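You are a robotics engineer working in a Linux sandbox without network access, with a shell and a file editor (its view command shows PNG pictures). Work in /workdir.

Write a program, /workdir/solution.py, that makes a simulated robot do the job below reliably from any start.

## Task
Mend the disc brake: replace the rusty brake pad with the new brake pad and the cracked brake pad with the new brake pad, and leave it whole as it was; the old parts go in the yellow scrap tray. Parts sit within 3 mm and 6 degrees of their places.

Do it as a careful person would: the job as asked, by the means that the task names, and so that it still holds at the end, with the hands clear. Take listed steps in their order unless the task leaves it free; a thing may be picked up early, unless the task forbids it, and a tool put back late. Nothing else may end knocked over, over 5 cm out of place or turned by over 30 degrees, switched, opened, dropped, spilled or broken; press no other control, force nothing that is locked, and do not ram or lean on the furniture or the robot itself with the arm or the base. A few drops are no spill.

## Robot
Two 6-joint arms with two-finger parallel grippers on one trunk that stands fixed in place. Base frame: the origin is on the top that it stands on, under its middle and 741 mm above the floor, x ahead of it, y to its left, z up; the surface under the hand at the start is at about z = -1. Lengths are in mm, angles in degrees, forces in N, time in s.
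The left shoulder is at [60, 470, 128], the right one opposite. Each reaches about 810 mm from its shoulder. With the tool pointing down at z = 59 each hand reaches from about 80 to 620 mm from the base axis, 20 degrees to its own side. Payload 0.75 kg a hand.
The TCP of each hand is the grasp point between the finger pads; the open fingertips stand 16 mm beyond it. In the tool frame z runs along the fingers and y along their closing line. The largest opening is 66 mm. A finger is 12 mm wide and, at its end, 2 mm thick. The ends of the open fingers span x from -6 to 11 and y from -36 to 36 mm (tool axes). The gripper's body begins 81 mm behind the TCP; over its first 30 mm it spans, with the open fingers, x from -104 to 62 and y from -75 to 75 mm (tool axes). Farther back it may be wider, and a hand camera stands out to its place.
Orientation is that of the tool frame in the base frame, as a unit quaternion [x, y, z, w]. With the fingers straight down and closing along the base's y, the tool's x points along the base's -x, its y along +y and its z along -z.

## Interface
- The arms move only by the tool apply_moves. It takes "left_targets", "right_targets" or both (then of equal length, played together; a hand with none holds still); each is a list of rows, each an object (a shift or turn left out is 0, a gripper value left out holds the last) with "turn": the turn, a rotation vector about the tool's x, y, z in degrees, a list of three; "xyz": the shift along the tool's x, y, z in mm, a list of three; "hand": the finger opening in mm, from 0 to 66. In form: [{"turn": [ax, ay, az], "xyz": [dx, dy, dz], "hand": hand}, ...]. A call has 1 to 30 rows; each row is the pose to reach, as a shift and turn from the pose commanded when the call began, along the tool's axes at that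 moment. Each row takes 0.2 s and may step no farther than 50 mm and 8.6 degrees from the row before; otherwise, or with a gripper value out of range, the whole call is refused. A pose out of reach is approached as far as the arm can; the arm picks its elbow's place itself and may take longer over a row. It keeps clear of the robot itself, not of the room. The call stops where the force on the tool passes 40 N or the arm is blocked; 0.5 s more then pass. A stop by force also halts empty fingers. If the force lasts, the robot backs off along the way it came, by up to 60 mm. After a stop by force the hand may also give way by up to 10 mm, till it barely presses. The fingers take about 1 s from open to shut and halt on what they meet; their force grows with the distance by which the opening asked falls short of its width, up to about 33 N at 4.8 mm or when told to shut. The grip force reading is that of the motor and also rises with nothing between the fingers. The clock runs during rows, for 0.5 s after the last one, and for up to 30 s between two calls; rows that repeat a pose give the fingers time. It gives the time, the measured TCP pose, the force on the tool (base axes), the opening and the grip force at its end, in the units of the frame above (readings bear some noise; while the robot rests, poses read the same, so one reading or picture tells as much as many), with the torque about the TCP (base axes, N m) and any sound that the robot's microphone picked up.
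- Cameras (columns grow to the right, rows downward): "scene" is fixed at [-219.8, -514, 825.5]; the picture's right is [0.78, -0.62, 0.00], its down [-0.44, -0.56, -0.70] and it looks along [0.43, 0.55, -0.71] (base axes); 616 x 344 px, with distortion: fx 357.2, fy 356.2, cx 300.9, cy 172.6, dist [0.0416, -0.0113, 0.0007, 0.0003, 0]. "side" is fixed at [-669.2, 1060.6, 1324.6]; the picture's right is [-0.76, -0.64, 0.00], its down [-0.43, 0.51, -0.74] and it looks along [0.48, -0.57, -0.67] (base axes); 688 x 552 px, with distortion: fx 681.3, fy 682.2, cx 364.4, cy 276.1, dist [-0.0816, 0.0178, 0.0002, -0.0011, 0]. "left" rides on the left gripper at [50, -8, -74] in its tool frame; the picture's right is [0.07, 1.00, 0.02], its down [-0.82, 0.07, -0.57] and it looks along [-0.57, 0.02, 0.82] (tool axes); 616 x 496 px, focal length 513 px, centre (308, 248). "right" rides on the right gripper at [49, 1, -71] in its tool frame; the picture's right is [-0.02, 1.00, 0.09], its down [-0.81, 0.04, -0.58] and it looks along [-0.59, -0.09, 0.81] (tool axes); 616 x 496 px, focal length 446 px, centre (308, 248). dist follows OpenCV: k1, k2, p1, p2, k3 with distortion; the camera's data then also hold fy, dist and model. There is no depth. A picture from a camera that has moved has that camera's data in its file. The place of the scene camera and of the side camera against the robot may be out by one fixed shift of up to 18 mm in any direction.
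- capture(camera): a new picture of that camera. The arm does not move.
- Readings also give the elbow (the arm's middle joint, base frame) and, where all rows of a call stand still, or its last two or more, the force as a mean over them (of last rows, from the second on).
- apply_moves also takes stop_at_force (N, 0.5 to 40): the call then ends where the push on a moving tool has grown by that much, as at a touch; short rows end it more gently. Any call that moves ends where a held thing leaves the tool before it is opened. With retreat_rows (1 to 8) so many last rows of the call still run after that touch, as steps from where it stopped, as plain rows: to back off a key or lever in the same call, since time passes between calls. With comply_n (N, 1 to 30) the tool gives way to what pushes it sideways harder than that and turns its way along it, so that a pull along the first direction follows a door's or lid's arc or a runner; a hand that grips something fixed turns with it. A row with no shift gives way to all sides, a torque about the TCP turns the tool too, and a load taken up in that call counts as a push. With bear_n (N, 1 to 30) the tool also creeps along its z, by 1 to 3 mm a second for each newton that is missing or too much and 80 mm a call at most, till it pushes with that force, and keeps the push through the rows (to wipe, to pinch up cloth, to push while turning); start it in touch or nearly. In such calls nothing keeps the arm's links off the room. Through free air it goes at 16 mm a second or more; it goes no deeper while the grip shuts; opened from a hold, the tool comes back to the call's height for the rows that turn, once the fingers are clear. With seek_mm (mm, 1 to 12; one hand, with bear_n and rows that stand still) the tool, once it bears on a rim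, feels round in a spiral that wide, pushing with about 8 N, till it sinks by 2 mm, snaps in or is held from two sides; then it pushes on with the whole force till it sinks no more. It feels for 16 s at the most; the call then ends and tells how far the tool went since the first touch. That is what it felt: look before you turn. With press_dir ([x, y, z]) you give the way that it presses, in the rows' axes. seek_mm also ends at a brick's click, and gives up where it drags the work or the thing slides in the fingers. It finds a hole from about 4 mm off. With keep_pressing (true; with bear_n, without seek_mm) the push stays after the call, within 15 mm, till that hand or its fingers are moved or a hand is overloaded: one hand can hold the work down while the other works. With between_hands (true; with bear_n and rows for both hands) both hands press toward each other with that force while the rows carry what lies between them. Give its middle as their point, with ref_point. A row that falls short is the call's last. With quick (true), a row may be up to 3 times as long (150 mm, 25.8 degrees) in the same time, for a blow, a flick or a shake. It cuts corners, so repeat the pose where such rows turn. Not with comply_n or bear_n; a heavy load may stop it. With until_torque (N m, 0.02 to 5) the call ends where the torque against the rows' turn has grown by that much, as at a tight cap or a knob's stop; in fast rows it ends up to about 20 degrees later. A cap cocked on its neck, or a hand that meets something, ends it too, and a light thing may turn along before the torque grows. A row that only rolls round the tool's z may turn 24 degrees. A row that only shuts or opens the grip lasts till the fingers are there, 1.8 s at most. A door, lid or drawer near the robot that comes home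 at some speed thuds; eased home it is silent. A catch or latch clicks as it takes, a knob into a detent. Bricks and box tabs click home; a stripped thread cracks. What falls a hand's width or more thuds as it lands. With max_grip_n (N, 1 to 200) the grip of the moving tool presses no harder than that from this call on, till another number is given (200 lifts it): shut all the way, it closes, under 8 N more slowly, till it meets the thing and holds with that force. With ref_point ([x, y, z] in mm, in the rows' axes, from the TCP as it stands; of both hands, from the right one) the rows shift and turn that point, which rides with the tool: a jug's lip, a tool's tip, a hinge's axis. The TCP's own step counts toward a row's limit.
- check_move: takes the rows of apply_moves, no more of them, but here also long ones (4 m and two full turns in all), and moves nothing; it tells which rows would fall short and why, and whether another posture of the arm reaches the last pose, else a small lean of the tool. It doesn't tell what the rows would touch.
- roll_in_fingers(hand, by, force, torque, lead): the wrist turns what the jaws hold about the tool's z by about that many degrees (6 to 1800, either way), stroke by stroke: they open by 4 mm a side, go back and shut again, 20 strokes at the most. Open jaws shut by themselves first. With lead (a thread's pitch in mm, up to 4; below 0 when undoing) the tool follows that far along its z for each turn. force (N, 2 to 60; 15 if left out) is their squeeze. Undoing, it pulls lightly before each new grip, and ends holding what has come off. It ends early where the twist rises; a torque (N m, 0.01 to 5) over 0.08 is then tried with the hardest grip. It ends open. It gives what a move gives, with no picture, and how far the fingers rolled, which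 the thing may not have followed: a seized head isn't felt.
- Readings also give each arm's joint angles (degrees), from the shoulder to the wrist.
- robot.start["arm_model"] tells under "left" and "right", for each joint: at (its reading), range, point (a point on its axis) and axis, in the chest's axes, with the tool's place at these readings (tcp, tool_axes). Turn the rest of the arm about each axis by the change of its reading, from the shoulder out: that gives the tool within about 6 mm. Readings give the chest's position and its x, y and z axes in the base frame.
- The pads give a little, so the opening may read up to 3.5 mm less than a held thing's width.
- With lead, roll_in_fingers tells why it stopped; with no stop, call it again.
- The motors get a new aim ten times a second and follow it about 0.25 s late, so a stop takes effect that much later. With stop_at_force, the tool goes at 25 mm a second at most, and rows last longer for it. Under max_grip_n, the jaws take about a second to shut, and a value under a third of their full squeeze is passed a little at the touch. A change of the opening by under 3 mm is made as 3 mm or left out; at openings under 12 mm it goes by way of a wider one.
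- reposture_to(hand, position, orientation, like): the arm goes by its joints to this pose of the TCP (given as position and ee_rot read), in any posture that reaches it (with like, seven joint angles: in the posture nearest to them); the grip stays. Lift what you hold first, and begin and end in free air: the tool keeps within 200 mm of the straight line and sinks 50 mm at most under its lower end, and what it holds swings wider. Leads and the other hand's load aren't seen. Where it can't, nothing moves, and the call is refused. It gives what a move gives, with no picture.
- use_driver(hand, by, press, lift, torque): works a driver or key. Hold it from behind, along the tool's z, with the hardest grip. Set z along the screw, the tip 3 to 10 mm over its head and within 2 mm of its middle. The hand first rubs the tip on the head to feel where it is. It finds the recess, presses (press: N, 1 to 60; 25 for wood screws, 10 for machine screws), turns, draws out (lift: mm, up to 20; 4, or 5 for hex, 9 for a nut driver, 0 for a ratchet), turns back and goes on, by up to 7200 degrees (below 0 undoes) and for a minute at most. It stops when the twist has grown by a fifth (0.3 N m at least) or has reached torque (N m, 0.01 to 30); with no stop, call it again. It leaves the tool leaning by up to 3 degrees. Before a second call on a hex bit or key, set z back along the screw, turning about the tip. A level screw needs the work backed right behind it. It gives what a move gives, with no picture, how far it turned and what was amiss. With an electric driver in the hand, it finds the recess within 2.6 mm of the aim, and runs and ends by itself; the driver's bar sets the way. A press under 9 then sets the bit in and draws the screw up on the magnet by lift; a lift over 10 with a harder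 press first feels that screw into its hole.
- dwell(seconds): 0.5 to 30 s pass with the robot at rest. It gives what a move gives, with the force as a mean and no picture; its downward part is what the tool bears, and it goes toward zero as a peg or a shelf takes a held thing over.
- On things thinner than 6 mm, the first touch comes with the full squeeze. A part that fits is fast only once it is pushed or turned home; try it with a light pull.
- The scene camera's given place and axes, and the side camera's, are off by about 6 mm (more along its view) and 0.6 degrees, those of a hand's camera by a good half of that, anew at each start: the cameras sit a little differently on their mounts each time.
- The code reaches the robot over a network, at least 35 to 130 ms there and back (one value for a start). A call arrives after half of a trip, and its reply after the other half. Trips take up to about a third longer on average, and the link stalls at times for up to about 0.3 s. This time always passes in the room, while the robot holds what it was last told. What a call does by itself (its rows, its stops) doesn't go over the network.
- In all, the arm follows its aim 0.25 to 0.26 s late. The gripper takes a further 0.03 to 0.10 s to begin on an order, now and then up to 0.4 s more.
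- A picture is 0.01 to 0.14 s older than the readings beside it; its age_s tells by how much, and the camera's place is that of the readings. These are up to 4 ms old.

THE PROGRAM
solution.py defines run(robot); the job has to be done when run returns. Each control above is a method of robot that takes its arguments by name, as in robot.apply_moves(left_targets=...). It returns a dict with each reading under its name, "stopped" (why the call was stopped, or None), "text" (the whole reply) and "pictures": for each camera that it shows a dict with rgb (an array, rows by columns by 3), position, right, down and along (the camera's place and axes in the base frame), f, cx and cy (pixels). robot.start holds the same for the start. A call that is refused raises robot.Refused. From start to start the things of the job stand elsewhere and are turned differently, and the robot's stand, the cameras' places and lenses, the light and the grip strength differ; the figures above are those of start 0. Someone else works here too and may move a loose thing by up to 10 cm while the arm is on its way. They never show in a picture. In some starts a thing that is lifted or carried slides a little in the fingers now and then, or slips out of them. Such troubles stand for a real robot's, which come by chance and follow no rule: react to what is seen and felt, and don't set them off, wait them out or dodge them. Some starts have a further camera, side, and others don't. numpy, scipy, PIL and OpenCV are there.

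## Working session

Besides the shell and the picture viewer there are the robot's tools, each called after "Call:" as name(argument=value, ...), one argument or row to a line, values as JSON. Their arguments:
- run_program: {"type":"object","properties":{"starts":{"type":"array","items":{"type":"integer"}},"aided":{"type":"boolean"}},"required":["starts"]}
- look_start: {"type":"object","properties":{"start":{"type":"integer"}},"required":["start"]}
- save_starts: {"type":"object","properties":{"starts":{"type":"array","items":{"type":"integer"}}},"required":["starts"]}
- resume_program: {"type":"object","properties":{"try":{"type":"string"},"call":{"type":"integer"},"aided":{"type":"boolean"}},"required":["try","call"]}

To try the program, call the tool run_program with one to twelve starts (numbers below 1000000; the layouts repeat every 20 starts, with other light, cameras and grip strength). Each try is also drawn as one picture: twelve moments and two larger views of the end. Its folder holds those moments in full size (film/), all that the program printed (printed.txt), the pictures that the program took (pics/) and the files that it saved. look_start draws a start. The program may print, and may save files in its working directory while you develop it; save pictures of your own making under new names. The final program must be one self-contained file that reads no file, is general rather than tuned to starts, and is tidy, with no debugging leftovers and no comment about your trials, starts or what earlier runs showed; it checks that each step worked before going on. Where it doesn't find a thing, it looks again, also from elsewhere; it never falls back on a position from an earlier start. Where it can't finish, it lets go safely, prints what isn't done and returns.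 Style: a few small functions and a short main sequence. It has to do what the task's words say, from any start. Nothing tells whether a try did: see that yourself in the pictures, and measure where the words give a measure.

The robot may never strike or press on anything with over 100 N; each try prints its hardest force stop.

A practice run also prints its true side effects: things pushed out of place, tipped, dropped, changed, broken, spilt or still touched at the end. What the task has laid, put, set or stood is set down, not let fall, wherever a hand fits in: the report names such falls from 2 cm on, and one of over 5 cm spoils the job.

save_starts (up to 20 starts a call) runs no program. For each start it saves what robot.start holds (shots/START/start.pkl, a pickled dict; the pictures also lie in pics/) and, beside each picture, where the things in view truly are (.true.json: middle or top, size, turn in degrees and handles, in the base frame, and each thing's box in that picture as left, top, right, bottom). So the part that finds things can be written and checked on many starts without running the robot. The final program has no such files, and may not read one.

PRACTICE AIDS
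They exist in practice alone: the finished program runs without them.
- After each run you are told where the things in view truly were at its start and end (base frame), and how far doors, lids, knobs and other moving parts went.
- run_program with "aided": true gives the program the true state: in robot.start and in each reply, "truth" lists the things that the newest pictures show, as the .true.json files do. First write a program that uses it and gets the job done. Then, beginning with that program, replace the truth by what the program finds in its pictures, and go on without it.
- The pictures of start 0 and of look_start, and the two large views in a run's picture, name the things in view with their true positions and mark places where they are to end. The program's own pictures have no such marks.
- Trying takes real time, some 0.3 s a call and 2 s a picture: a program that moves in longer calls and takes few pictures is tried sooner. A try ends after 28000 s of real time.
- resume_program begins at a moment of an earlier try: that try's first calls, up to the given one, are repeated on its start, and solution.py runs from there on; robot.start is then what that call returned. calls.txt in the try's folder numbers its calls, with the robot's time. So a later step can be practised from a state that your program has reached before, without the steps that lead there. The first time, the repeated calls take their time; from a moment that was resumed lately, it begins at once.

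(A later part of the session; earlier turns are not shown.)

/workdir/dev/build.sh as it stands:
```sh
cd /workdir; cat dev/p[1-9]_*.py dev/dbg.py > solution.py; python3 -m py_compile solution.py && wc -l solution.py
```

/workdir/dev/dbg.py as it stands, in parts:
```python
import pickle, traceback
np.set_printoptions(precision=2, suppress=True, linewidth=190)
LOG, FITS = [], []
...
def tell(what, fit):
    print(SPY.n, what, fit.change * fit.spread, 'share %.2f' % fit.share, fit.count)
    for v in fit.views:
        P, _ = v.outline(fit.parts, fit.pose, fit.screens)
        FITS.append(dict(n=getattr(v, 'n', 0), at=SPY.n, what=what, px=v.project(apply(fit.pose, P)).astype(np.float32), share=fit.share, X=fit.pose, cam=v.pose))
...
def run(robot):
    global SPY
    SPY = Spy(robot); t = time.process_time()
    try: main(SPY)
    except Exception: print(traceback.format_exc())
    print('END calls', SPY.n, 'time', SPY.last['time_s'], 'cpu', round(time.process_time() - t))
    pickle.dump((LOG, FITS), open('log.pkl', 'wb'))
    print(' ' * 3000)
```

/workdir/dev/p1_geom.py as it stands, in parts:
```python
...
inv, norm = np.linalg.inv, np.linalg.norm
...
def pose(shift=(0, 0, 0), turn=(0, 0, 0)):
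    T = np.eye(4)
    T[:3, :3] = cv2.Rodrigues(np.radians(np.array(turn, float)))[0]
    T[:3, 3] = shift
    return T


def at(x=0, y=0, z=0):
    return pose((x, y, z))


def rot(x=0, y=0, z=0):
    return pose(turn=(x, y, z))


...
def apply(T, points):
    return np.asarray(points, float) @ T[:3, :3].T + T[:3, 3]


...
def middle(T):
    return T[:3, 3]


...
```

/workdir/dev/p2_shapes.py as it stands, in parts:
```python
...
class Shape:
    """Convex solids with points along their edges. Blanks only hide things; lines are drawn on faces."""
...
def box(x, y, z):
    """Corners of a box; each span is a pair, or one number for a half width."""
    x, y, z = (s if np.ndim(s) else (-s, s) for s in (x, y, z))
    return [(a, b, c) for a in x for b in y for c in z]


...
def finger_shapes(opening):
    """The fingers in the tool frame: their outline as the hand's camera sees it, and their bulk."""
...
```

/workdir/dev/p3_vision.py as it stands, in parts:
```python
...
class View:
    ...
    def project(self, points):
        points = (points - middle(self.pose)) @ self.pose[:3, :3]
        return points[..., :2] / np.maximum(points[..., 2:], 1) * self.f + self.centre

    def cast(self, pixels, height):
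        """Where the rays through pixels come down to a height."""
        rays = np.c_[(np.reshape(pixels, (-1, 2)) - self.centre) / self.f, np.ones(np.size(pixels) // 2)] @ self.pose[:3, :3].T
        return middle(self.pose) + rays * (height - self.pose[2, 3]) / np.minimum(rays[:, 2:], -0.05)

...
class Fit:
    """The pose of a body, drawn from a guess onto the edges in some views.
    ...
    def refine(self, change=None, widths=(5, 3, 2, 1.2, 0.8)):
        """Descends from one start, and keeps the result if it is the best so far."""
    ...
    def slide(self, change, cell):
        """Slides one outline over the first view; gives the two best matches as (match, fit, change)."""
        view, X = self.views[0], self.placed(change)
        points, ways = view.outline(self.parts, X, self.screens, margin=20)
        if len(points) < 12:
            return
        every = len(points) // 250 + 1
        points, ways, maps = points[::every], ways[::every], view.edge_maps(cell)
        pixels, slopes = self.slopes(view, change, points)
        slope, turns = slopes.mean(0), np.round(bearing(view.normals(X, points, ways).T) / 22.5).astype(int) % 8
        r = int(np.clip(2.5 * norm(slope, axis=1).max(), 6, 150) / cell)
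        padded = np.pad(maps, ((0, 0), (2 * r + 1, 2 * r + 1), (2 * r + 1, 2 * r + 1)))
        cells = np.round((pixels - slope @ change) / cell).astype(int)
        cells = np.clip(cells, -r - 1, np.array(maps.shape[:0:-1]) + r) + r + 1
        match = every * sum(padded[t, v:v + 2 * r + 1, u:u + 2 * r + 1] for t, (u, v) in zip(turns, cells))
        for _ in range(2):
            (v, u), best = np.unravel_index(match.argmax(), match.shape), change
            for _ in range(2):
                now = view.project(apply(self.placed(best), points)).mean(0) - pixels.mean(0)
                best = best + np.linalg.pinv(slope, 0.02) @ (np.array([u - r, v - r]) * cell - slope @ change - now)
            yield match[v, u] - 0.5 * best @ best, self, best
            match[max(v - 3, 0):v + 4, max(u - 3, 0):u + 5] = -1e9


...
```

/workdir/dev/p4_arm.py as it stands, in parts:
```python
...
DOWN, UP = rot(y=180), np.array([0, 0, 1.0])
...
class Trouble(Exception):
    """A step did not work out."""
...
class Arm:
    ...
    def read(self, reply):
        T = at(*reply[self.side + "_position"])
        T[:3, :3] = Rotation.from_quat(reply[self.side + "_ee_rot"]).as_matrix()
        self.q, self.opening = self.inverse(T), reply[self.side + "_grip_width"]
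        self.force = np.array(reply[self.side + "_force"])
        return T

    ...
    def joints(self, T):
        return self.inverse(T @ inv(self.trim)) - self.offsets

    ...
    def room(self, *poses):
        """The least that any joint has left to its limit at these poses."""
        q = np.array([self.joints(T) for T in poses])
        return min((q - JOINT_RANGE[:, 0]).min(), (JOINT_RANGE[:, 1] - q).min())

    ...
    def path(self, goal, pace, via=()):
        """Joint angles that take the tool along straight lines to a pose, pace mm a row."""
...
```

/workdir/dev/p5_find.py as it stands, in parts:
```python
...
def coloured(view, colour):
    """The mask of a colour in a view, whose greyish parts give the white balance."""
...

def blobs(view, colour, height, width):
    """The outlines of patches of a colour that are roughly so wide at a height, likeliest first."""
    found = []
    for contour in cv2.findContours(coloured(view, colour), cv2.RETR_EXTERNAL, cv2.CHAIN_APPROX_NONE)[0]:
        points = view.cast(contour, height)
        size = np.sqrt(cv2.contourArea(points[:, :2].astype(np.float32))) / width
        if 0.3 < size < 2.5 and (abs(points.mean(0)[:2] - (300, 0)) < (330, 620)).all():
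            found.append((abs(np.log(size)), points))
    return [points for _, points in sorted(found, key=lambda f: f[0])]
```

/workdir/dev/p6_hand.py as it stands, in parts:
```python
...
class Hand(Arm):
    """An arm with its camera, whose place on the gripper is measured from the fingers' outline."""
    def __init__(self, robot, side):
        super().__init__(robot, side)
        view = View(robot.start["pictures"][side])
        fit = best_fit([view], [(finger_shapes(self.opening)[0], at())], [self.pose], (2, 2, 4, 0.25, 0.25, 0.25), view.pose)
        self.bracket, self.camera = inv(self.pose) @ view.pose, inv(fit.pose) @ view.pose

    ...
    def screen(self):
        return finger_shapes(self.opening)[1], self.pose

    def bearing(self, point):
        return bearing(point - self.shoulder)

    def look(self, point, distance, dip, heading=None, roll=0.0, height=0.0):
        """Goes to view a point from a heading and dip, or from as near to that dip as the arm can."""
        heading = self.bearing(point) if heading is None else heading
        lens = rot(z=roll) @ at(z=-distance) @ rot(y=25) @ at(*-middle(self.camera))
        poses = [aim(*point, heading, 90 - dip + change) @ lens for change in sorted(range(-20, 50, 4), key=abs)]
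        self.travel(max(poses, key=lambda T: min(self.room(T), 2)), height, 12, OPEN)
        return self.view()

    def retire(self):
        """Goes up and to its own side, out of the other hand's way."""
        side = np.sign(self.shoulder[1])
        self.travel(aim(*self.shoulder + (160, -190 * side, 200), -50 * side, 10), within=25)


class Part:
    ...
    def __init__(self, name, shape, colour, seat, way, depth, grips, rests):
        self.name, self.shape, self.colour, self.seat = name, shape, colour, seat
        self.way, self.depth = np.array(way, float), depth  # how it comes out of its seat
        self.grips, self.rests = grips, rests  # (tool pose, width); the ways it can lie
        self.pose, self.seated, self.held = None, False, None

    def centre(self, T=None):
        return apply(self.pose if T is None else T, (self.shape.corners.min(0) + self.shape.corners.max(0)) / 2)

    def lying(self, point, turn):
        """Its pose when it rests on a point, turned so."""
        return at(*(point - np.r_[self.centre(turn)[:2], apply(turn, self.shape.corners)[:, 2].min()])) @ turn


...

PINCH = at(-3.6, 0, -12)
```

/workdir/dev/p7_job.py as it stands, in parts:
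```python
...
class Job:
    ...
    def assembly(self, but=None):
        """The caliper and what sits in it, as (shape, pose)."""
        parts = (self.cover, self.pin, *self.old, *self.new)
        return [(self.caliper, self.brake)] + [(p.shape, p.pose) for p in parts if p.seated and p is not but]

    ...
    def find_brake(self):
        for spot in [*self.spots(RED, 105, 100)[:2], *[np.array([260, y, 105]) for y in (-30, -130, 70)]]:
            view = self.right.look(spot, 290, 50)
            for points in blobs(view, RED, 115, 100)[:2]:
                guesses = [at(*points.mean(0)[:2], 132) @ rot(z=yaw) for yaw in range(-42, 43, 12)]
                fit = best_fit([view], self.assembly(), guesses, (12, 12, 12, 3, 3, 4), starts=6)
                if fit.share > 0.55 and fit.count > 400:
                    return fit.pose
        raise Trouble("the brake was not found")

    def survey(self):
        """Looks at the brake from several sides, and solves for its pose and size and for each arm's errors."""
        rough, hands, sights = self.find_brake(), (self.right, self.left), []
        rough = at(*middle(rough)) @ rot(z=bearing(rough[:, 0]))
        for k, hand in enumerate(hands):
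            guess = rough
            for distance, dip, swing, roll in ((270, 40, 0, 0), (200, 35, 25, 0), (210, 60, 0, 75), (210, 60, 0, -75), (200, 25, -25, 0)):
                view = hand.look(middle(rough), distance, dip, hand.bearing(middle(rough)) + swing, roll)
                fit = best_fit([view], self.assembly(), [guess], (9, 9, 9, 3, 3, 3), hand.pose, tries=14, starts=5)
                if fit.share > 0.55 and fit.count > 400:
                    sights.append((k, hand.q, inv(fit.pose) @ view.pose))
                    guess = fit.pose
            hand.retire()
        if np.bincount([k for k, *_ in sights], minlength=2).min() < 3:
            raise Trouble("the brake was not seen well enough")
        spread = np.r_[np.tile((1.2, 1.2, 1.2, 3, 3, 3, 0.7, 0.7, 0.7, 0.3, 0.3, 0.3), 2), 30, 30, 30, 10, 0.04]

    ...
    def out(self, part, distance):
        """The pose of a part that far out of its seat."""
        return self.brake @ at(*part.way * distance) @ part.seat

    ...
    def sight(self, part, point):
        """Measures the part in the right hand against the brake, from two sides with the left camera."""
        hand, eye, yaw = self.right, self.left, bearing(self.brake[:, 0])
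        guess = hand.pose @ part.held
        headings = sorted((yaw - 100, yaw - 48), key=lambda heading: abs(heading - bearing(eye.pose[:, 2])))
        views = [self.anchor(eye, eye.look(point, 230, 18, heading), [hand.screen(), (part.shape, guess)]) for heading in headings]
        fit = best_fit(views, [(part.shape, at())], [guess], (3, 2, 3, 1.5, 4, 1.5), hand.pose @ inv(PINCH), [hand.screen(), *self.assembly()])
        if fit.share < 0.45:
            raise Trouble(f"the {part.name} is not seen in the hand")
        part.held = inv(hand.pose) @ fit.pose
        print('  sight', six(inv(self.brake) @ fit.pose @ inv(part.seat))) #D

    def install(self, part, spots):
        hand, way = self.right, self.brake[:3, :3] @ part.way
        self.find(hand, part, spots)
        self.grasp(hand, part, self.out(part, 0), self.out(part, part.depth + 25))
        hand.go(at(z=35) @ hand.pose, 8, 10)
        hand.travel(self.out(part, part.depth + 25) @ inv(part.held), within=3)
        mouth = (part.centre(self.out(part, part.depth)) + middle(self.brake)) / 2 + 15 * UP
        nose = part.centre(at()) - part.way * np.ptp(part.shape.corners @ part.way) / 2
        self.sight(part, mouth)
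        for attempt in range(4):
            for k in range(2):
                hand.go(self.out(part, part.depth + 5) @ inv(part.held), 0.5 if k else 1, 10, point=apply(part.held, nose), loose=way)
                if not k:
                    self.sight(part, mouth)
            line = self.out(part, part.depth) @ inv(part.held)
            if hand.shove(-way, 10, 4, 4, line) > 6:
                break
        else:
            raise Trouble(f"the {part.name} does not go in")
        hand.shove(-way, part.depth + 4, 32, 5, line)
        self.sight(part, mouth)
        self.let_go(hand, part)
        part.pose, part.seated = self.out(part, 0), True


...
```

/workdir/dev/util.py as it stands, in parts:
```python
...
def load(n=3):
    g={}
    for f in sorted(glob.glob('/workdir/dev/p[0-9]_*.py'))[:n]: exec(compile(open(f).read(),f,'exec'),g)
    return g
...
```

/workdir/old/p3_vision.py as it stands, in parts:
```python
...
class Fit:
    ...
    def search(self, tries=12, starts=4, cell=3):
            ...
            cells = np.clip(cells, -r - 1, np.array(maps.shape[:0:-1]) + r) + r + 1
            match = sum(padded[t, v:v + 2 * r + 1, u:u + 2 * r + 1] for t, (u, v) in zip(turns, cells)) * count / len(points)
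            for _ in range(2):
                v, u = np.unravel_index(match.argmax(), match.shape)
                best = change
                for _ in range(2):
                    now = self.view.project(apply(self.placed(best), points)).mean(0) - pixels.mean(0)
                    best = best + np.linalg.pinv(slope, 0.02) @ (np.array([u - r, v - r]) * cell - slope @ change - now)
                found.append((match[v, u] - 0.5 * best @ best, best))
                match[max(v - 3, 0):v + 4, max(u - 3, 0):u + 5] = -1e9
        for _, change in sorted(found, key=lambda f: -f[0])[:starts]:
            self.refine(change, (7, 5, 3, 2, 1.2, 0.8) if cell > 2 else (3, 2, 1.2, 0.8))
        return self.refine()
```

View /workdir/pics/a.png

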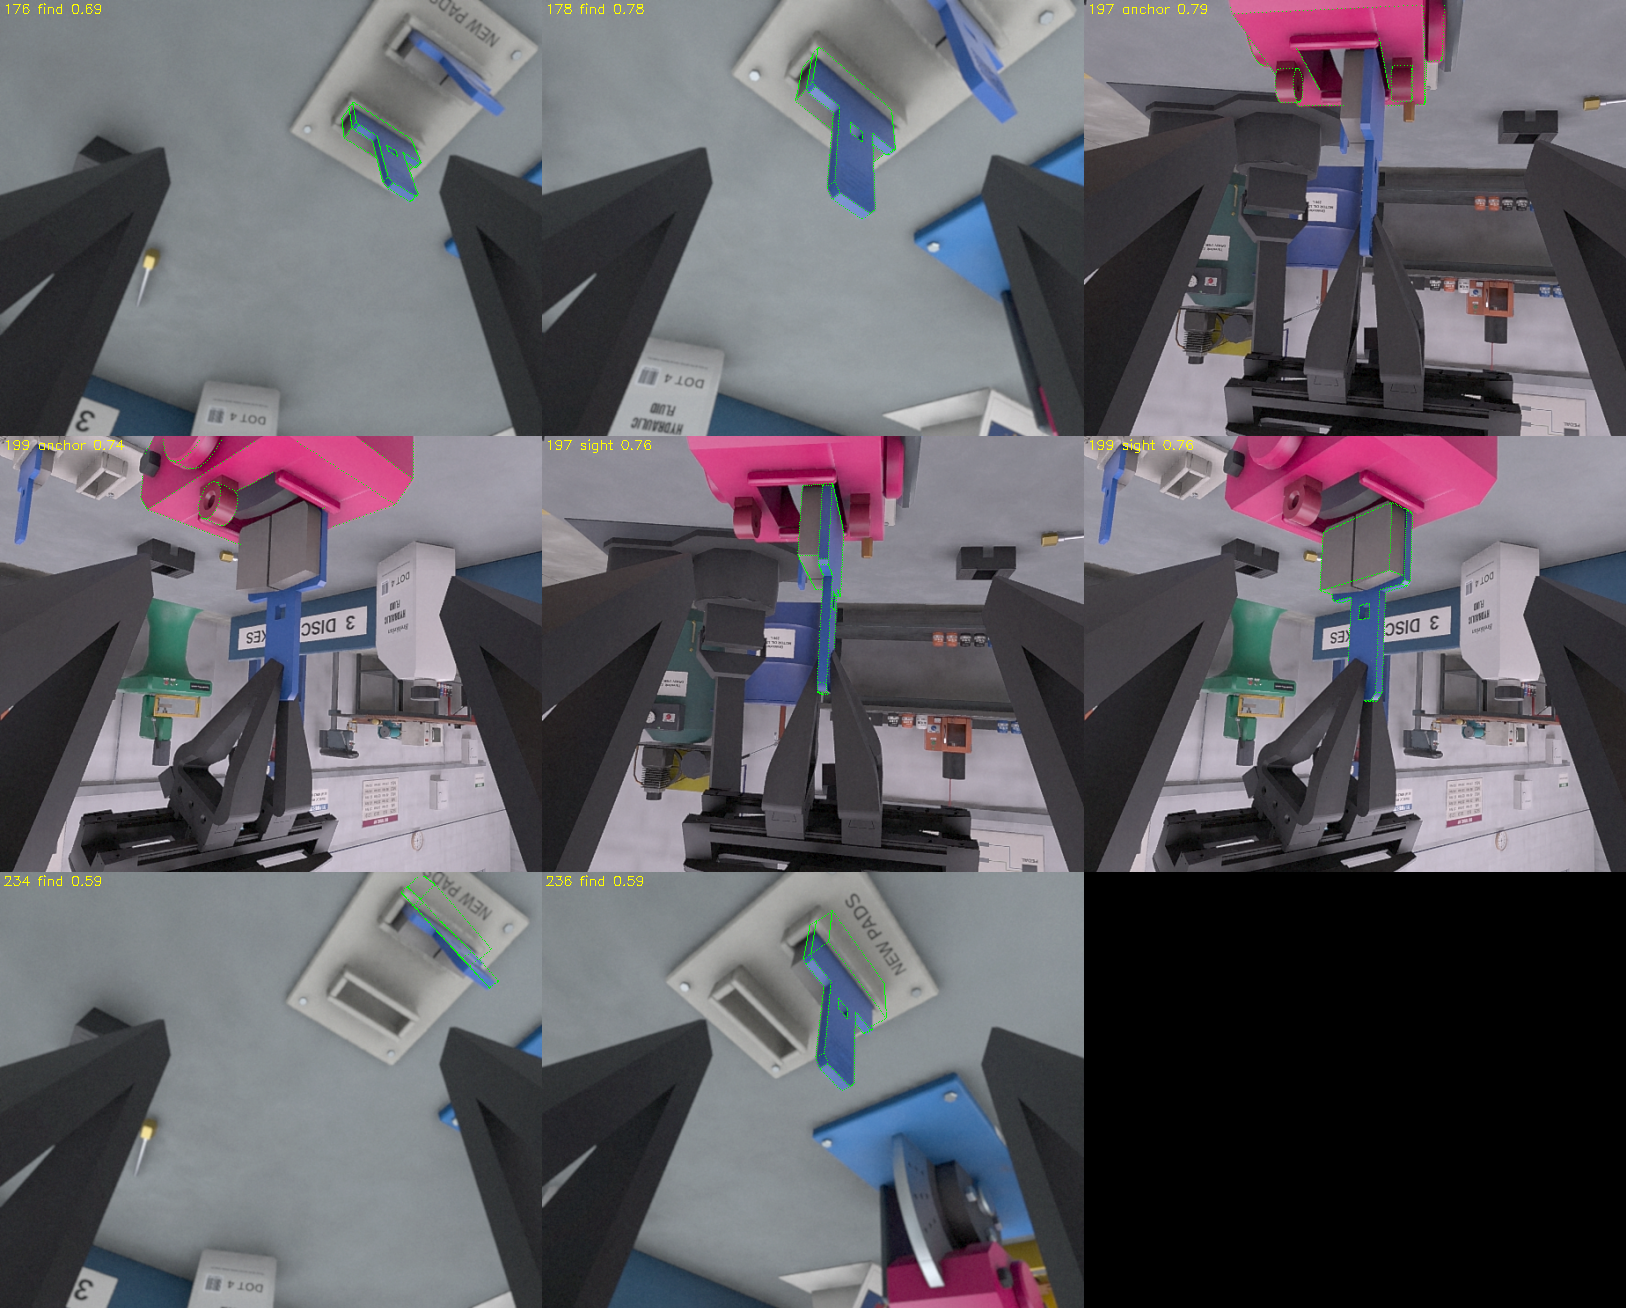

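```bash
cd /workdir && cat > dev/ed.py <<'E'
import glob
def sub(n,*pairs):
    f=glob.glob(f'/workdir/dev/p{n}_*.py')[0] if isinstance(n,int) else '/workdir/dev/'+n
    t=open(f).read()
    for a,b in zip(pairs[::2],pairs[1::2]):
        if '…' in a:
            x,y=a.split('…');assert t.count(x)==1,(t.count(x),x);i=t.index(x);j=t.index(y,i+len(x)) if y else len(t);t=t[:i]+b+t[j:]
        else:
            assert a in t,a;t=t.replace(a,b)
    open(f,'w').write(t)
E
python3 - <<'E'
import sys;sys.path.insert(0,'dev')
from ed import sub
sub(3,'''

def best_fit(…''','''
    def search(self, tries=8, starts=4, cell=3):
        """Slides the outlines of several likely poses over the first view, and refines the best matches."""
        changes = [np.zeros(6), *np.random.default_rng(0).normal(size=(tries - 1, 6)) * 0.9]
        matches = sorted((match for change in changes for match in self.slide(change, cell)), key=lambda m: -m[0])
        for _, change in matches[:starts]:
            self.refine(change, (7, 5, 3, 2, 1.2, 0.8))
        return self.refine()


''','best @ best, self, best','best @ best, best','(match, fit, change)','(match, change)')
sub(2,'''    def hides(self…    def outline''','''    def entries(self, eye, points):
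        """For each solid, the share of the way from the eye to each point at which it is met (inf if not)."""
        shares = np.full((len(self.planes), len(points)), np.inf)
        for row, planes in zip(shares, self.planes):
            slope = (points - eye) @ planes[:, :3].T + 1e-9
            t = -(planes[:, :3] @ eye + planes[:, 3]) / slope
            first = np.where(slope < 0, t, 0).max(1, initial=0)
            np.copyto(row, first, where=first < np.where(slope > 0, t, 1).min(1, initial=1))
        return shares

    def hides(self, eye, points):
        return (self.entries(eye, points) < 1).any(0)

''')
sub(5,'''def blobs(''','''def overlap(view, part, X):
    """How well the coloured solids of a part at X cover the patch of that colour round it (0 to 1)."""
    corners = view.project(apply(X, part.shape.corners))
    (left, top), (right, bottom) = np.clip([corners.min(0) - 8, corners.max(0) + 8], 0, view.size).astype(int)
    pixels = np.mgrid[left:right:2, top:bottom:2].reshape(2, -1).T
    eye, points = middle(view.pose), view.cast(pixels, -100)
    shares = part.shape.entries(apply(inv(X), eye), apply(inv(X), points))
    expected = (shares.min(0) < 1) & (shares.argmin(0) < part.tinted)
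    seen = coloured(view, part.colour)[pixels[:, 1], pixels[:, 0]] > 0
    for shape, T in view.screens:
        clear = ~shape.hides(apply(inv(T), eye), apply(inv(T), points))
        expected, seen = expected & clear, seen & clear
    return (expected & seen).sum() / ((expected | seen).sum() + 10)


def blobs(''')
sub(6,'best_fit([view], [(finger_shapes(self.opening)[0], at())], [self.pose], (2, 2, 4, 0.25, 0.25, 0.25), view.pose)','Fit([view], [(finger_shapes(self.opening)[0], at())], self.pose, (2, 2, 4, 0.25, 0.25, 0.25), view.pose).search()',
'self.pose, self.seated, self.held = None, False, None','''self.pose, self.seated, self.held = None, False, None
        self.tinted = 2 if name.endswith("pad") else 1
        self.patch, self.size = {"pad pin": ((-52, 0, 9.5), 17), "pad cover": ((0, 0, 20), 62)}.get(name, ((-17.5, 0, 8), 40))
        self.push = {"pad pin": 34, "pad cover": 28}.get(name, 14)''')
sub(7,'''                fit = best_fit([view], self.assembly(), guesses, (12, 12, 12, 3, 3, 4), starts=6)''','''                fit = max((Fit([view], self.assembly(), guess, (12, 12, 12, 3, 3, 4)).search(4, 1) for guess in guesses), key=lambda f: f.score)''',
'best_fit([view], self.assembly(), [guess], (9, 9, 9, 3, 3, 3), hand.pose, tries=14, starts=5)','Fit([view], self.assembly(), guess, (9, 9, 9, 3, 3, 3), hand.pose).search(14, 5)',
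'        rough, hands, sights = ','        self.left.retire()\n        rough, hands, sights = ',
'    def find(self, hand, part, spots):…    def out(','''    def recognise(self, view, part, guesses, spread, tries):
        """The best fit of a loose part round some guesses, by its edges and its colour; None if it is poor."""
        rated, fingers = [], view.screens
        for guess in guesses:
            standing = np.ptp(apply(guess, part.shape.corners)[:, 2]) > 80
            view.screens = fingers + standing * [(POCKET, at(*part.centre(guess)[:2], self.table))]
            fit = Fit([view], [(part.shape, at())], guess, spread).search(tries, 1 + tries // 3)
            fit.cover = overlap(view, part, fit.pose)
            rated.append(fit)
        view.screens = fingers
        rated.sort(key=lambda f: -max(f.score, 0) * f.cover ** 2)
        for f in rated[:1]: tell('recognise', f); print('   ', [(round(f.score), round(f.cover, 2), round(bearing(f.pose[:, 0]))) for f in rated[:6]], part.centre(f.pose)) #D
        return next((fit.pose for fit in rated[:1] if fit.share > 0.55 and fit.cover > 0.45), None)

    def find(self, hand, part, spots):
        """Finds a loose part near one of some spots, and measures it from close by."""
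        for spot in spots:
            view = hand.look(spot, 280, 65, height=self.table + 200)
            for points in sorted(blobs(view, part.colour, spot[2], part.size), key=lambda p: norm(p.mean(0) - spot))[:2]:
                view, guesses = hand.look(points.mean(0), 200, 60), []
                for rest in part.rests:
                    height = apply(part.lying(UP * (self.table + 2), rest), part.patch)[2]
                    for patch in sorted(blobs(view, part.colour, height, part.size), key=lambda p: norm(p.mean(0) - points.mean(0)))[:1]:
                        guesses += [at(*patch.mean(0)) @ rot(z=yaw) @ rest @ inv(at(*part.patch)) for yaw in range(0, 360, 15)]
                found = self.recognise(view, part, guesses, (7, 7, 4, 2, 2, 6), 1)
                if found is not None:
                    part.pose = self.recognise(view, part, [found], (2, 2, 3, 1.5, 1.5, 2), 8)
                    return
        raise Trouble(f"the {part.name} was not found")

''','best_fit(views, [(part.shape, at())], [guess], (3, 2, 3, 1.5, 4, 1.5), hand.pose @ inv(PINCH), [hand.screen(), *self.assembly()])','Fit(views, [(part.shape, at())], guess, (3, 2, 3, 1.5, 4, 1.5), hand.pose @ inv(PINCH), [hand.screen(), *self.assembly()]).search()',
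'mouth = (part.centre(self.out(part, part.depth)) + middle(self.brake)) / 2 + 15 * UP','mouth = apply(self.brake, part.way * (55, 0, 0))','part.depth + 4, 32,','part.depth + 4, part.push,')
sub(6,'PINCH = at(-3.6, 0, -12)','PINCH = at(-3.6, 0, -12)\nPOCKET = Shape([box(70, 70, (-20, 27))], step=100)')
sub('dbg.py','''_best_fit, _view…def _v''','''_search, _view = Fit.search, Hand.view
def _s(*a, **k):
    fit = _search(*a, **k); name = traceback.extract_stack(limit=2)[0].name
    if name not in ('recognise', '<genexpr>', '__init__'): tell(name, fit)
    return fit
Fit.search = _s
''',"np.set_printoptions(precision=2, suppress=True, linewidth=190)","np.set_printoptions(precision=1, suppress=True, linewidth=250, legacy='1.25')")
E
cat > dev/log.sh <<'E'
# log.sh run[.start] [grep pattern] [from pattern]
cd /workdir; r=${1%%.*}; s=${1#*.}; [ "$s" = "$1" ] && s='*'
for d in runs/$(printf %03d $r)_start$s; do echo $d; sed -n "/${3:-.}/,\$p" $d/printed.txt | grep -v -e '^ *[~^]*$' -e '^ *File' -e Traceback -e 'try: main' | grep -E -e "${2:-.}" | sed 's/  */ /g; s/\[ /[/g; s/\. / /g; s/ \]/]/g' | awk '/^ shove/{printf "%s/%s ", $3,$4; s=1; next} {if(s)print ""; s=0; print substr($0,1,220)}'; done
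E
bash dev/build.sh
```

```text
924 solution.py
```

Call:
run_program(
  starts=[7,19],
  aided=true,
)

```text
start 7: the program ran to its end; ended at 262 s after 191 calls; force stops 0; side effects: none; picture: runs/010_start7/film.png
truly, at the start (base frame, mm): new brake pad middle [160.0, -284.0, 54.0], turned -92.0 degrees; new brake pad middle [218.0, -286.0, 54.0], turned -92.0 degrees; pad pin middle [209.0, -26.0, 145.0], turned -92.0 degrees; pad cover middle [220.0, -26.0, 152.0], turned -92.0 degrees; rusty brake pad middle [207.0, -26.0, 142.0], turned -92.0 degrees; cracked brake pad middle [232.0, -27.0, 142.0], turned 88.0 degrees; yellow scrap tray top [205.0, 268.0, 3.0], turned -84.0 degrees; scrap tray middle [205.0, 268.0, 16.0], turned -84.0 degrees; leaflet middle [589.0, 263.0, 127.0], turned -87.0 degrees; brake cleaner can middle [674.0, 579.0, 99.0], turned -115.0 degrees
truly, at the end (base frame, mm): new brake pad middle [160.0, -284.0, 54.0], turned -92.0 degrees; new brake pad middle [218.0, -286.0, 54.0], turned -92.0 degrees; pad pin middle [502.0, -304.0, 5.0], turned -68.0 degrees; pad cover middle [410.0, -404.0, 16.0], turned -171.0 degrees; rusty brake pad middle [204.0, 306.0, 10.0], turned 104.0 degrees; cracked brake pad middle [215.0, 235.0, 10.0], turned -78.0 degrees; yellow scrap tray top [205.0, 268.0, 3.0], turned -84.0 degrees; scrap tray middle [205.0, 268.0, 16.0], turned -84.0 degrees; leaflet middle [589.0, 263.0, 127.0], turned -87.0 degrees

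start 19: the program ran to its end; ended at 189 s after 127 calls; force stops 0; side effects: brake old0 is still touched; picture: runs/010_start19/film.png
truly, at the start (base frame, mm): new brake pad middle [277.0, -258.0, 46.0], turned -90.0 degrees; new brake pad middle [333.0, -258.0, 46.0], turned -90.0 degrees; pad pin middle [314.0, 2.0, 134.0], turned -90.0 degrees; pad cover middle [325.0, 2.0, 141.0], turned -90.0 degrees; rusty brake pad middle [312.0, 2.0, 132.0], turned -90.0 degrees; cracked brake pad middle [337.0, 2.0, 132.0], turned 90.0 degrees; yellow scrap tray top [295.0, 290.0, -4.0], turned -95.0 degrees; scrap tray middle [295.0, 290.0, 10.0], turned -95.0 degrees; leaflet middle [588.0, 281.0, 132.0], turned -98.0 degrees
truly, at the end (base frame, mm): new brake pad middle [277.0, -258.0, 46.0], turned -90.0 degrees; new brake pad middle [333.0, -258.0, 46.0], turned -90.0 degrees; pad pin middle [499.0, -292.0, -3.0], turned -69.0 degrees; pad cover middle [426.0, -394.0, 8.0], turned -169.0 degrees; rusty brake pad middle [311.0, 2.0, 201.0], turned -90.0 degrees; cracked brake pad middle [337.0, 2.0, 132.0], turned 90.0 degrees; yellow scrap tray top [295.0, 290.0, -4.0], turned -95.0 degrees; scrap tray middle [295.0, 290.0, 10.0], turned -95.0 degrees; leaflet middle [588.0, 281.0, 132.0], turned -98.0 degrees
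```

```bash
cd /workdir && bash dev/log.sh 10.7 | tail -12;  bash dev/log.sh 10.19 | tail -42
```

```text
154 anchor [-0.2 0.1 0 -0 -0 -0] share 0.78 684
grasp cracked pad room 32.893168858301976 [-65.3 11 89.7 -21.6 44.9 34]
 off [1.2 0.5 0.3 -0.2 0.3 -0.3] opening 3.6 4.44423486055486
0.0/2.2 1.4/6.2 2.0/9.5 2.8/15.0 2.6/18.9 3.1/23.7 3.2/28.5 3.3/32.3 3.9/40.4 2.3/45.6 2.2/51.4 
scrap [(17, array([-0.6, 0.5, -0.6])), (37, array([-0.5, -0.6, -0.6])), (9, array([0.6, -0.5, -0.6])), (23, array([0.5, 0.6, -0.6]))] [-87.3 17.6 115.5 30.8 88.6 147]
0.0/5.8 1.3/8.2 2.0/8.7 2.0/8.7 
 job.install(part, sorted(rack, key=lambda p: -p[0]))
 self.find(hand, part, spots)
 found = self.recognise(view, part, guesses, (7, 7, 4, 2, 2, 6), 1)
 view.screens = fingers + standing * [(POCKET, at(*part.centre(guess)[:2], self.table))]
TypeError: can't multiply sequence by non-int of type 'numpy.bool'
END calls 191 time 261.7 cpu 14
runs/010_start19
5 survey [0.6 10 0.2 3.2 -0.1 -1.8] share 0.84 1420
7 survey [3.8 6.7 1.1 -0.1 0.4 -0] share 0.83 1045
9 survey [-5 -3.1 0.5 -0.1 0.3 0.4] share 0.89 1293
12 survey [-0.7 -7.7 -8.2 0.9 -0.5 -0.3] share 0.89 1453
14 survey [-2.7 3.7 -2.6 -0.1 0.2 -0.3] share 0.85 1367
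17 survey [-5.2 -7.2 0 0.7 0.6 2.2] share 0.82 1330
19 survey [-1.8 3.5 -2.1 -0.2 0.2 -0.2] share 0.87 1166
21 survey [-1.5 -2.9 0.1 -0.3 -0 0] share 0.86 1292
24 survey [1.3 0 -0 0.4 0.6 0.6] share 0.90 1209
26 survey [-4.3 -2 -0.4 -0.6 0.3 0.1] share 0.84 1014
survey [-1 -0.2 -0.4 2.8 0.6 1.2 -0.1 -0.1 0 -0.3 -0.1 0 -0.1 -0.3 0.3 0.2 -0.5 -0.8 -0.2 0 -0.2 0.2 -0.2 -0 -10.3 -3.2 9.1 -1.7 -0] rms [0.2 0.7 0.4 0.3 0.6 0.3 0.3 0.4 0.1 0.4]
brake [324.8 3.9 126.8 0 0 -0.3] s 0.9671 table -4.728783301807539
spot [425 -400 -4.7] 100.0
spot [500 -295 -4.7] 89.0348790056394
31 anchor [-0.1 0.3 0 0 0 0] share 0.80 1204
grasp pad cover room 35.32567452761105 [56.9 22.9 74.6 12.2 62 -39.4]
 off [0.4 -0.4 0.6 0.1 0.2 0] opening 45.3 45.647294401243116
 !! call 40 pop 
0.0/4.3 0.4/8.3 0.9/14.3 0.4/18.8 0.6/24.5 0.3/32.1 0.0/37.2 0.0/42.2 0.0/46.6 0.3/54.5 0.0/57.6 1.0/64.3 0.0/5.3 0.0/10.4 0.0/14.6 1.7/14.8 2.0/14.8 2.0/14.8 
68 anchor [0.2 -0.1 -0 0 -0 0] share 0.77 1269
grasp pad pin room 31.048478360043582 [60.6 16.3 89.8 16.2 49.2 49.5]
 off [0.1 -0.5 1.1 0.2 0.1 -0.1] opening 14.3 16.05392133603042
0.0/0.1 1.4/0.3 2.8/0.2 4.3/0.2 5.7/0.2 7.2/0.2 8.6/0.2 10.1/0.3 11.5/0.3 13.0/1.2 14.1/1.4 15.5/6.0 15.6/14.0 14.8/19.5 14.7/25.8 14.4/30.9 
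 !! call 88 pop 
14.3/84.5 0.0/5.4 0.0/11.1 0.0/16.0 1.8/16.2 2.0/16.2 2.0/16.2 
tray (295.46514892578125, 290.28009033203125) (166.46664428710938, 151.14561462402344) 84.78516387939453
105 anchor [-0.2 -0.1 0.1 -0.1 -0 -0.1] share 0.84 927
grasp rusty pad room 39.8342832305257 [-54.5 14.9 86.8 -25.1 51.8 47.3]
 off [-0.4 -0 0.3 0.1 0.1 -0.2] opening 3.5 4.351966627237162
0.0/3.6 0.7/5.0 2.6/9.6 2.8/16.6 1.7/20.7 2.2/25.1 2.5/29.6 2.7/34.6 2.7/39.7 2.7/45.2 2.4/49.6 4.5/54.7 
scrap [(30, array([-0.6, -0.5, -0.6])), (13, array([-0.5, 0.6, -0.6])), (11, array([0.6, 0.5, -0.6])), (5, array([0.5, -0.6, -0.6]))] [-67.7 4.7 136.9 54.3 72.5 159.1]
 job.scrap(part, side)
 hand.travel(at(z=90) @ goal)
 self.go(goal, within, 35, [(*T[:2, 3], height) for T in (self.pose, goal)], hand)
 if not self.glide(goal, pace, () if k else via, hand=hand, urge=urge):
 raise Trouble(f"the {self.side} arm does not reach {middle(goal).round()}")
<run_path>.Trouble: the left arm does not reach [286 324 161.]
END calls 127 time 188.7 cpu 13
```

```bash
cd /workdir && python3 - <<'E'
import sys;sys.path.insert(0,'dev')
from ed import sub
sub(7,'fingers + standing * [','fingers + int(standing) * [','for yaw in (0, 180):','for yaw in (0, 90, 180, 270):','tray @ at(y=36 * side) @ rot(z=yaw)','tray @ rot(z=yaw % 180) @ at(y=34 * side) @ rot(z=yaw - yaw % 180)','min(hand.room(T), 25) + 40 * T[0, 2]','min(hand.room(T, at(z=90) @ T), 20) + 20 * min(T[0, 2], 0)',
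"print('scrap', [(round(hand.room(T)), T[:3, 2]) for T in goals], hand.joints(goal))","print('scrap', goal[:3, 2], hand.joints(goal))")
E
bash dev/build.sh
```

```text
924 solution.py
```

Call:
run_program(
  starts=[7,19,1,18],
  aided=true,
)

```text
start 7: the program ran to its end; ended at 270 s after 198 calls; force stops 0; side effects: none; picture: runs/011_start7/film.png
truly, at the start (base frame, mm): new brake pad middle [160.0, -284.0, 54.0], turned -92.0 degrees; new brake pad middle [218.0, -286.0, 54.0], turned -92.0 degrees; pad pin middle [209.0, -26.0, 145.0], turned -92.0 degrees; pad cover middle [220.0, -26.0, 152.0], turned -92.0 degrees; rusty brake pad middle [207.0, -26.0, 142.0], turned -92.0 degrees; cracked brake pad middle [232.0, -27.0, 142.0], turned 88.0 degrees; yellow scrap tray top [205.0, 268.0, 3.0], turned -84.0 degrees; scrap tray middle [205.0, 268.0, 16.0], turned -84.0 degrees; leaflet middle [589.0, 263.0, 127.0], turned -87.0 degrees; brake cleaner can middle [674.0, 579.0, 99.0], turned -115.0 degrees
truly, at the end (base frame, mm): new brake pad middle [160.0, -284.0, 54.0], turned -92.0 degrees; new brake pad middle [218.0, -286.0, 54.0], turned -92.0 degrees; pad pin middle [501.0, -305.0, 5.0], turned -68.0 degrees; pad cover middle [408.0, -402.0, 16.0], turned -171.0 degrees; rusty brake pad middle [173.0, 271.0, 10.0], turned 5.0 degrees; cracked brake pad middle [239.0, 279.0, 10.0], turned -173.0 degrees; yellow scrap tray top [205.0, 268.0, 3.0], turned -84.0 degrees; scrap tray middle [205.0, 268.0, 16.0], turned -84.0 degrees; leaflet middle [589.0, 263.0, 127.0], turned -87.0 degrees

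start 19: the program ran to its end; ended at 269 s after 184 calls; force stops 0; side effects: none; picture: runs/011_start19/film.png
truly, at the start (base frame, mm): new brake pad middle [277.0, -258.0, 46.0], turned -90.0 degrees; new brake pad middle [333.0, -258.0, 46.0], turned -90.0 degrees; pad pin middle [314.0, 2.0, 134.0], turned -90.0 degrees; pad cover middle [325.0, 2.0, 141.0], turned -90.0 degrees; rusty brake pad middle [312.0, 2.0, 132.0], turned -90.0 degrees; cracked brake pad middle [337.0, 2.0, 132.0], turned 90.0 degrees; yellow scrap tray top [295.0, 290.0, -4.0], turned -95.0 degrees; scrap tray middle [295.0, 290.0, 10.0], turned -95.0 degrees; leaflet middle [588.0, 281.0, 132.0], turned -98.0 degrees
truly, at the end (base frame, mm): new brake pad middle [277.0, -258.0, 46.0], turned -90.0 degrees; new brake pad middle [333.0, -258.0, 46.0], turned -90.0 degrees; pad pin middle [499.0, -288.0, -3.0], turned -66.0 degrees; pad cover middle [426.0, -395.0, 8.0], turned -169.0 degrees; rusty brake pad middle [261.0, 294.0, 3.0], turned -8.0 degrees; cracked brake pad middle [328.0, 289.0, 3.0], turned 172.0 degrees; yellow scrap tray top [295.0, 290.0, -4.0], turned -95.0 degrees; scrap tray middle [295.0, 290.0, 10.0], turned -95.0 degrees; leaflet middle [588.0, 281.0, 132.0], turned -98.0 degrees

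start 1: the program ran to its end; ended at 261 s after 185 calls; force stops 0; side effects: none; picture: runs/011_start1/film.png
truly, at the start (base frame, mm): new brake pad middle [237.0, -290.0, 46.0], turned -80.0 degrees; new brake pad middle [268.0, -265.0, 46.0], turned -85.0 degrees; pad pin middle [227.0, -28.0, 133.0], turned -80.0 degrees; pad cover middle [237.0, -26.0, 140.0], turned -80.0 degrees; rusty brake pad middle [225.0, -28.0, 131.0], turned -80.0 degrees; cracked brake pad middle [249.0, -24.0, 131.0], turned 100.0 degrees; yellow scrap tray top [187.0, 246.0, -3.0], turned -79.0 degrees; brake cleaner can middle [475.0, 614.0, 99.0], turned -56.0 degrees; leaflet middle [437.0, 257.0, 135.0], turned -76.0 degrees; scrap tray middle [187.0, 246.0, 11.0], turned -79.0 degrees; hydraulic fluid bottle middle [637.0, -55.0, 98.0], turned -91.0 degrees
truly, at the end (base frame, mm): new brake pad middle [237.0, -290.0, 46.0], turned -80.0 degrees; new brake pad middle [268.0, -265.0, 46.0], turned -85.0 degrees; pad pin middle [506.0, -303.0, -2.0], turned -69.0 degrees; pad cover middle [415.0, -394.0, 9.0], turned -169.0 degrees; rusty brake pad middle [183.0, 283.0, 4.0], turned 103.0 degrees; cracked brake pad middle [221.0, 266.0, 17.0], turned -169.0 degrees; yellow scrap tray top [187.0, 247.0, -3.0], turned -79.0 degrees; scrap tray middle [187.0, 247.0, 11.0], turned -79.0 degrees; leaflet middle [437.0, 257.0, 135.0], turned -76.0 degrees

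start 18: the program ran to its end; ended at 235 s after 177 calls; force stops 0; side effects: brake old1 is still touched; picture: runs/011_start18/film.png
truly, at the start (base frame, mm): new brake pad middle [195.0, -373.0, 49.0], turned -94.0 degrees; new brake pad middle [230.0, -392.0, 49.0], turned -96.0 degrees; pad pin middle [251.0, -117.0, 143.0], turned -94.0 degrees; pad cover middle [262.0, -118.0, 150.0], turned -94.0 degrees; rusty brake pad middle [249.0, -117.0, 140.0], turned -94.0 degrees; cracked brake pad middle [275.0, -118.0, 140.0], turned 86.0 degrees; yellow scrap tray top [283.0, 164.0, -4.0], turned -104.0 degrees; brake cleaner can middle [679.0, 451.0, 100.0], turned -85.0 degrees; scrap tray middle [283.0, 164.0, 10.0], turned -104.0 degrees
truly, at the end (base frame, mm): new brake pad middle [195.0, -373.0, 49.0], turned -94.0 degrees; new brake pad middle [230.0, -392.0, 49.0], turned -96.0 degrees; pad pin middle [483.0, -289.0, -3.0], turned -65.0 degrees; pad cover middle [412.0, -396.0, 8.0], turned -168.0 degrees; rusty brake pad middle [252.0, 176.0, 3.0], turned -17.0 degrees; cracked brake pad middle [275.0, -118.0, 199.0], turned 86.0 degrees; yellow scrap tray top [283.0, 164.0, -4.0], turned -104.0 degrees; scrap tray middle [283.0, 164.0, 10.0], turned -104.0 degrees; hydraulic fluid bottle middle [628.0, -256.0, 95.0], turned -124.0 degrees; leaflet middle [568.0, 176.0, 131.0], turned -77.0 degrees
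```

```bash
cd /workdir; for s in 7 19 1 18; do bash dev/log.sh 11.$s | tail -9; done
```

```text
196 recognise [-3 -3.2 3.2 0.1 -0.3 -1.4] share 0.90 391
 [(220, 0.0, -1), (218, 0.0, -1), (207, 0.0, -1), (-13, 0.0, 52), (3, 0.0, 78), (25, 0.0, 83)] [161.9 -277.7 54]
198 recognise [-4.6 -3.9 3.7 -0 -0.3 -1.4] share 0.89 402
 [(229, 0.0, -1), (225, 0.0, -1), (42, 0.0, 44), (47, 0.0, 46), (23, 0.0, 57), (-11, 0.0, 74)] [219.5 -279.1 54.6]
 job.install(part, sorted(rack, key=lambda p: -p[0]))
 self.find(hand, part, spots)
 raise Trouble(f"the {part.name} was not found")
<run_path>.Trouble: the new rear pad was not found
END calls 198 time 269.9 cpu 34
182 recognise [-4.5 -3.1 2.9 0.1 -0.3 -0.2] share 0.90 398
 [(239, 0.0, 0), (236, 0.0, 0), (27, 0.0, 28), (24, 0.0, 41), (65, 0.0, 54), (49, 0.0, 55)] [277.2 -255.4 46.4]
184 recognise [-5 -2.6 3.4 0.2 -0.4 -0.2] share 0.91 400
 [(245, 0.0, 0), (241, 0.0, 0), (84, 0.0, 31), (80, 0.0, 45), (74, 0.0, 45), (50, 0.0, 46)] [333.6 -255.6 46.9]
 job.install(part, sorted(rack, key=lambda p: -p[0]))
 self.find(hand, part, spots)
 raise Trouble(f"the {part.name} was not found")
<run_path>.Trouble: the new rear pad was not found
END calls 184 time 268.9 cpu 29
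 [(181, 0.8, -174), (181, 0.78, -174), (207, 0.71, 6), (175, 0.75, -174), (212, 0.65, 6), (212, 0.54, 6)] [255.8 -265.5 45]
185 recognise [0 0 -0.1 -0 0 -0] share 0.73 412
 [(185, 0.0, -174)] [255.8 -265.5 45]
 job.install(part, sorted(rack, key=lambda p: -p[0]))
 self.grasp(hand, part, self.out(part, 0), self.out(part, part.depth + 25))
 grip, width = max(part.grips, key=lambda g: min(hand.room(*[T @ g[0] for T in (part.pose, *later)]), 6))
 grip, width = max(part.grips, key=lambda g: min(hand.room(*[T @ g[0] for T in (part.pose, *later)]), 6))
ValueError: matmul: Input operand 0 does not have enough dimensions (has 0, gufunc core with signature (n?,k),(k,m?)->(n?,m?) requires 1)
END calls 185 time 260.7 cpu 19
 off [-1.2 -0.1 -0.9 -0 0.1 0.4] opening 3.8 4.590156267675244
0.0/2.9 0.8/7.0 1.2/9.3 2.3/17.7 0.9/22.6 1.0/27.6 1.0/33.1 0.8/39.2 0.3/42.3 1.1/49.0 0.7/54.4 
 job.scrap(part, side)
 self.pull(hand, part)
 hand.go(at(z=15) @ hand.pose, 6)
 if not self.glide(goal, pace, () if k else via, hand=hand, urge=urge):
 raise Trouble(f"the {self.side} arm does not reach {middle(goal).round()}")
<run_path>.Trouble: the left arm does not reach [284 -117 265.]
END calls 177 time 235.1 cpu 14
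```

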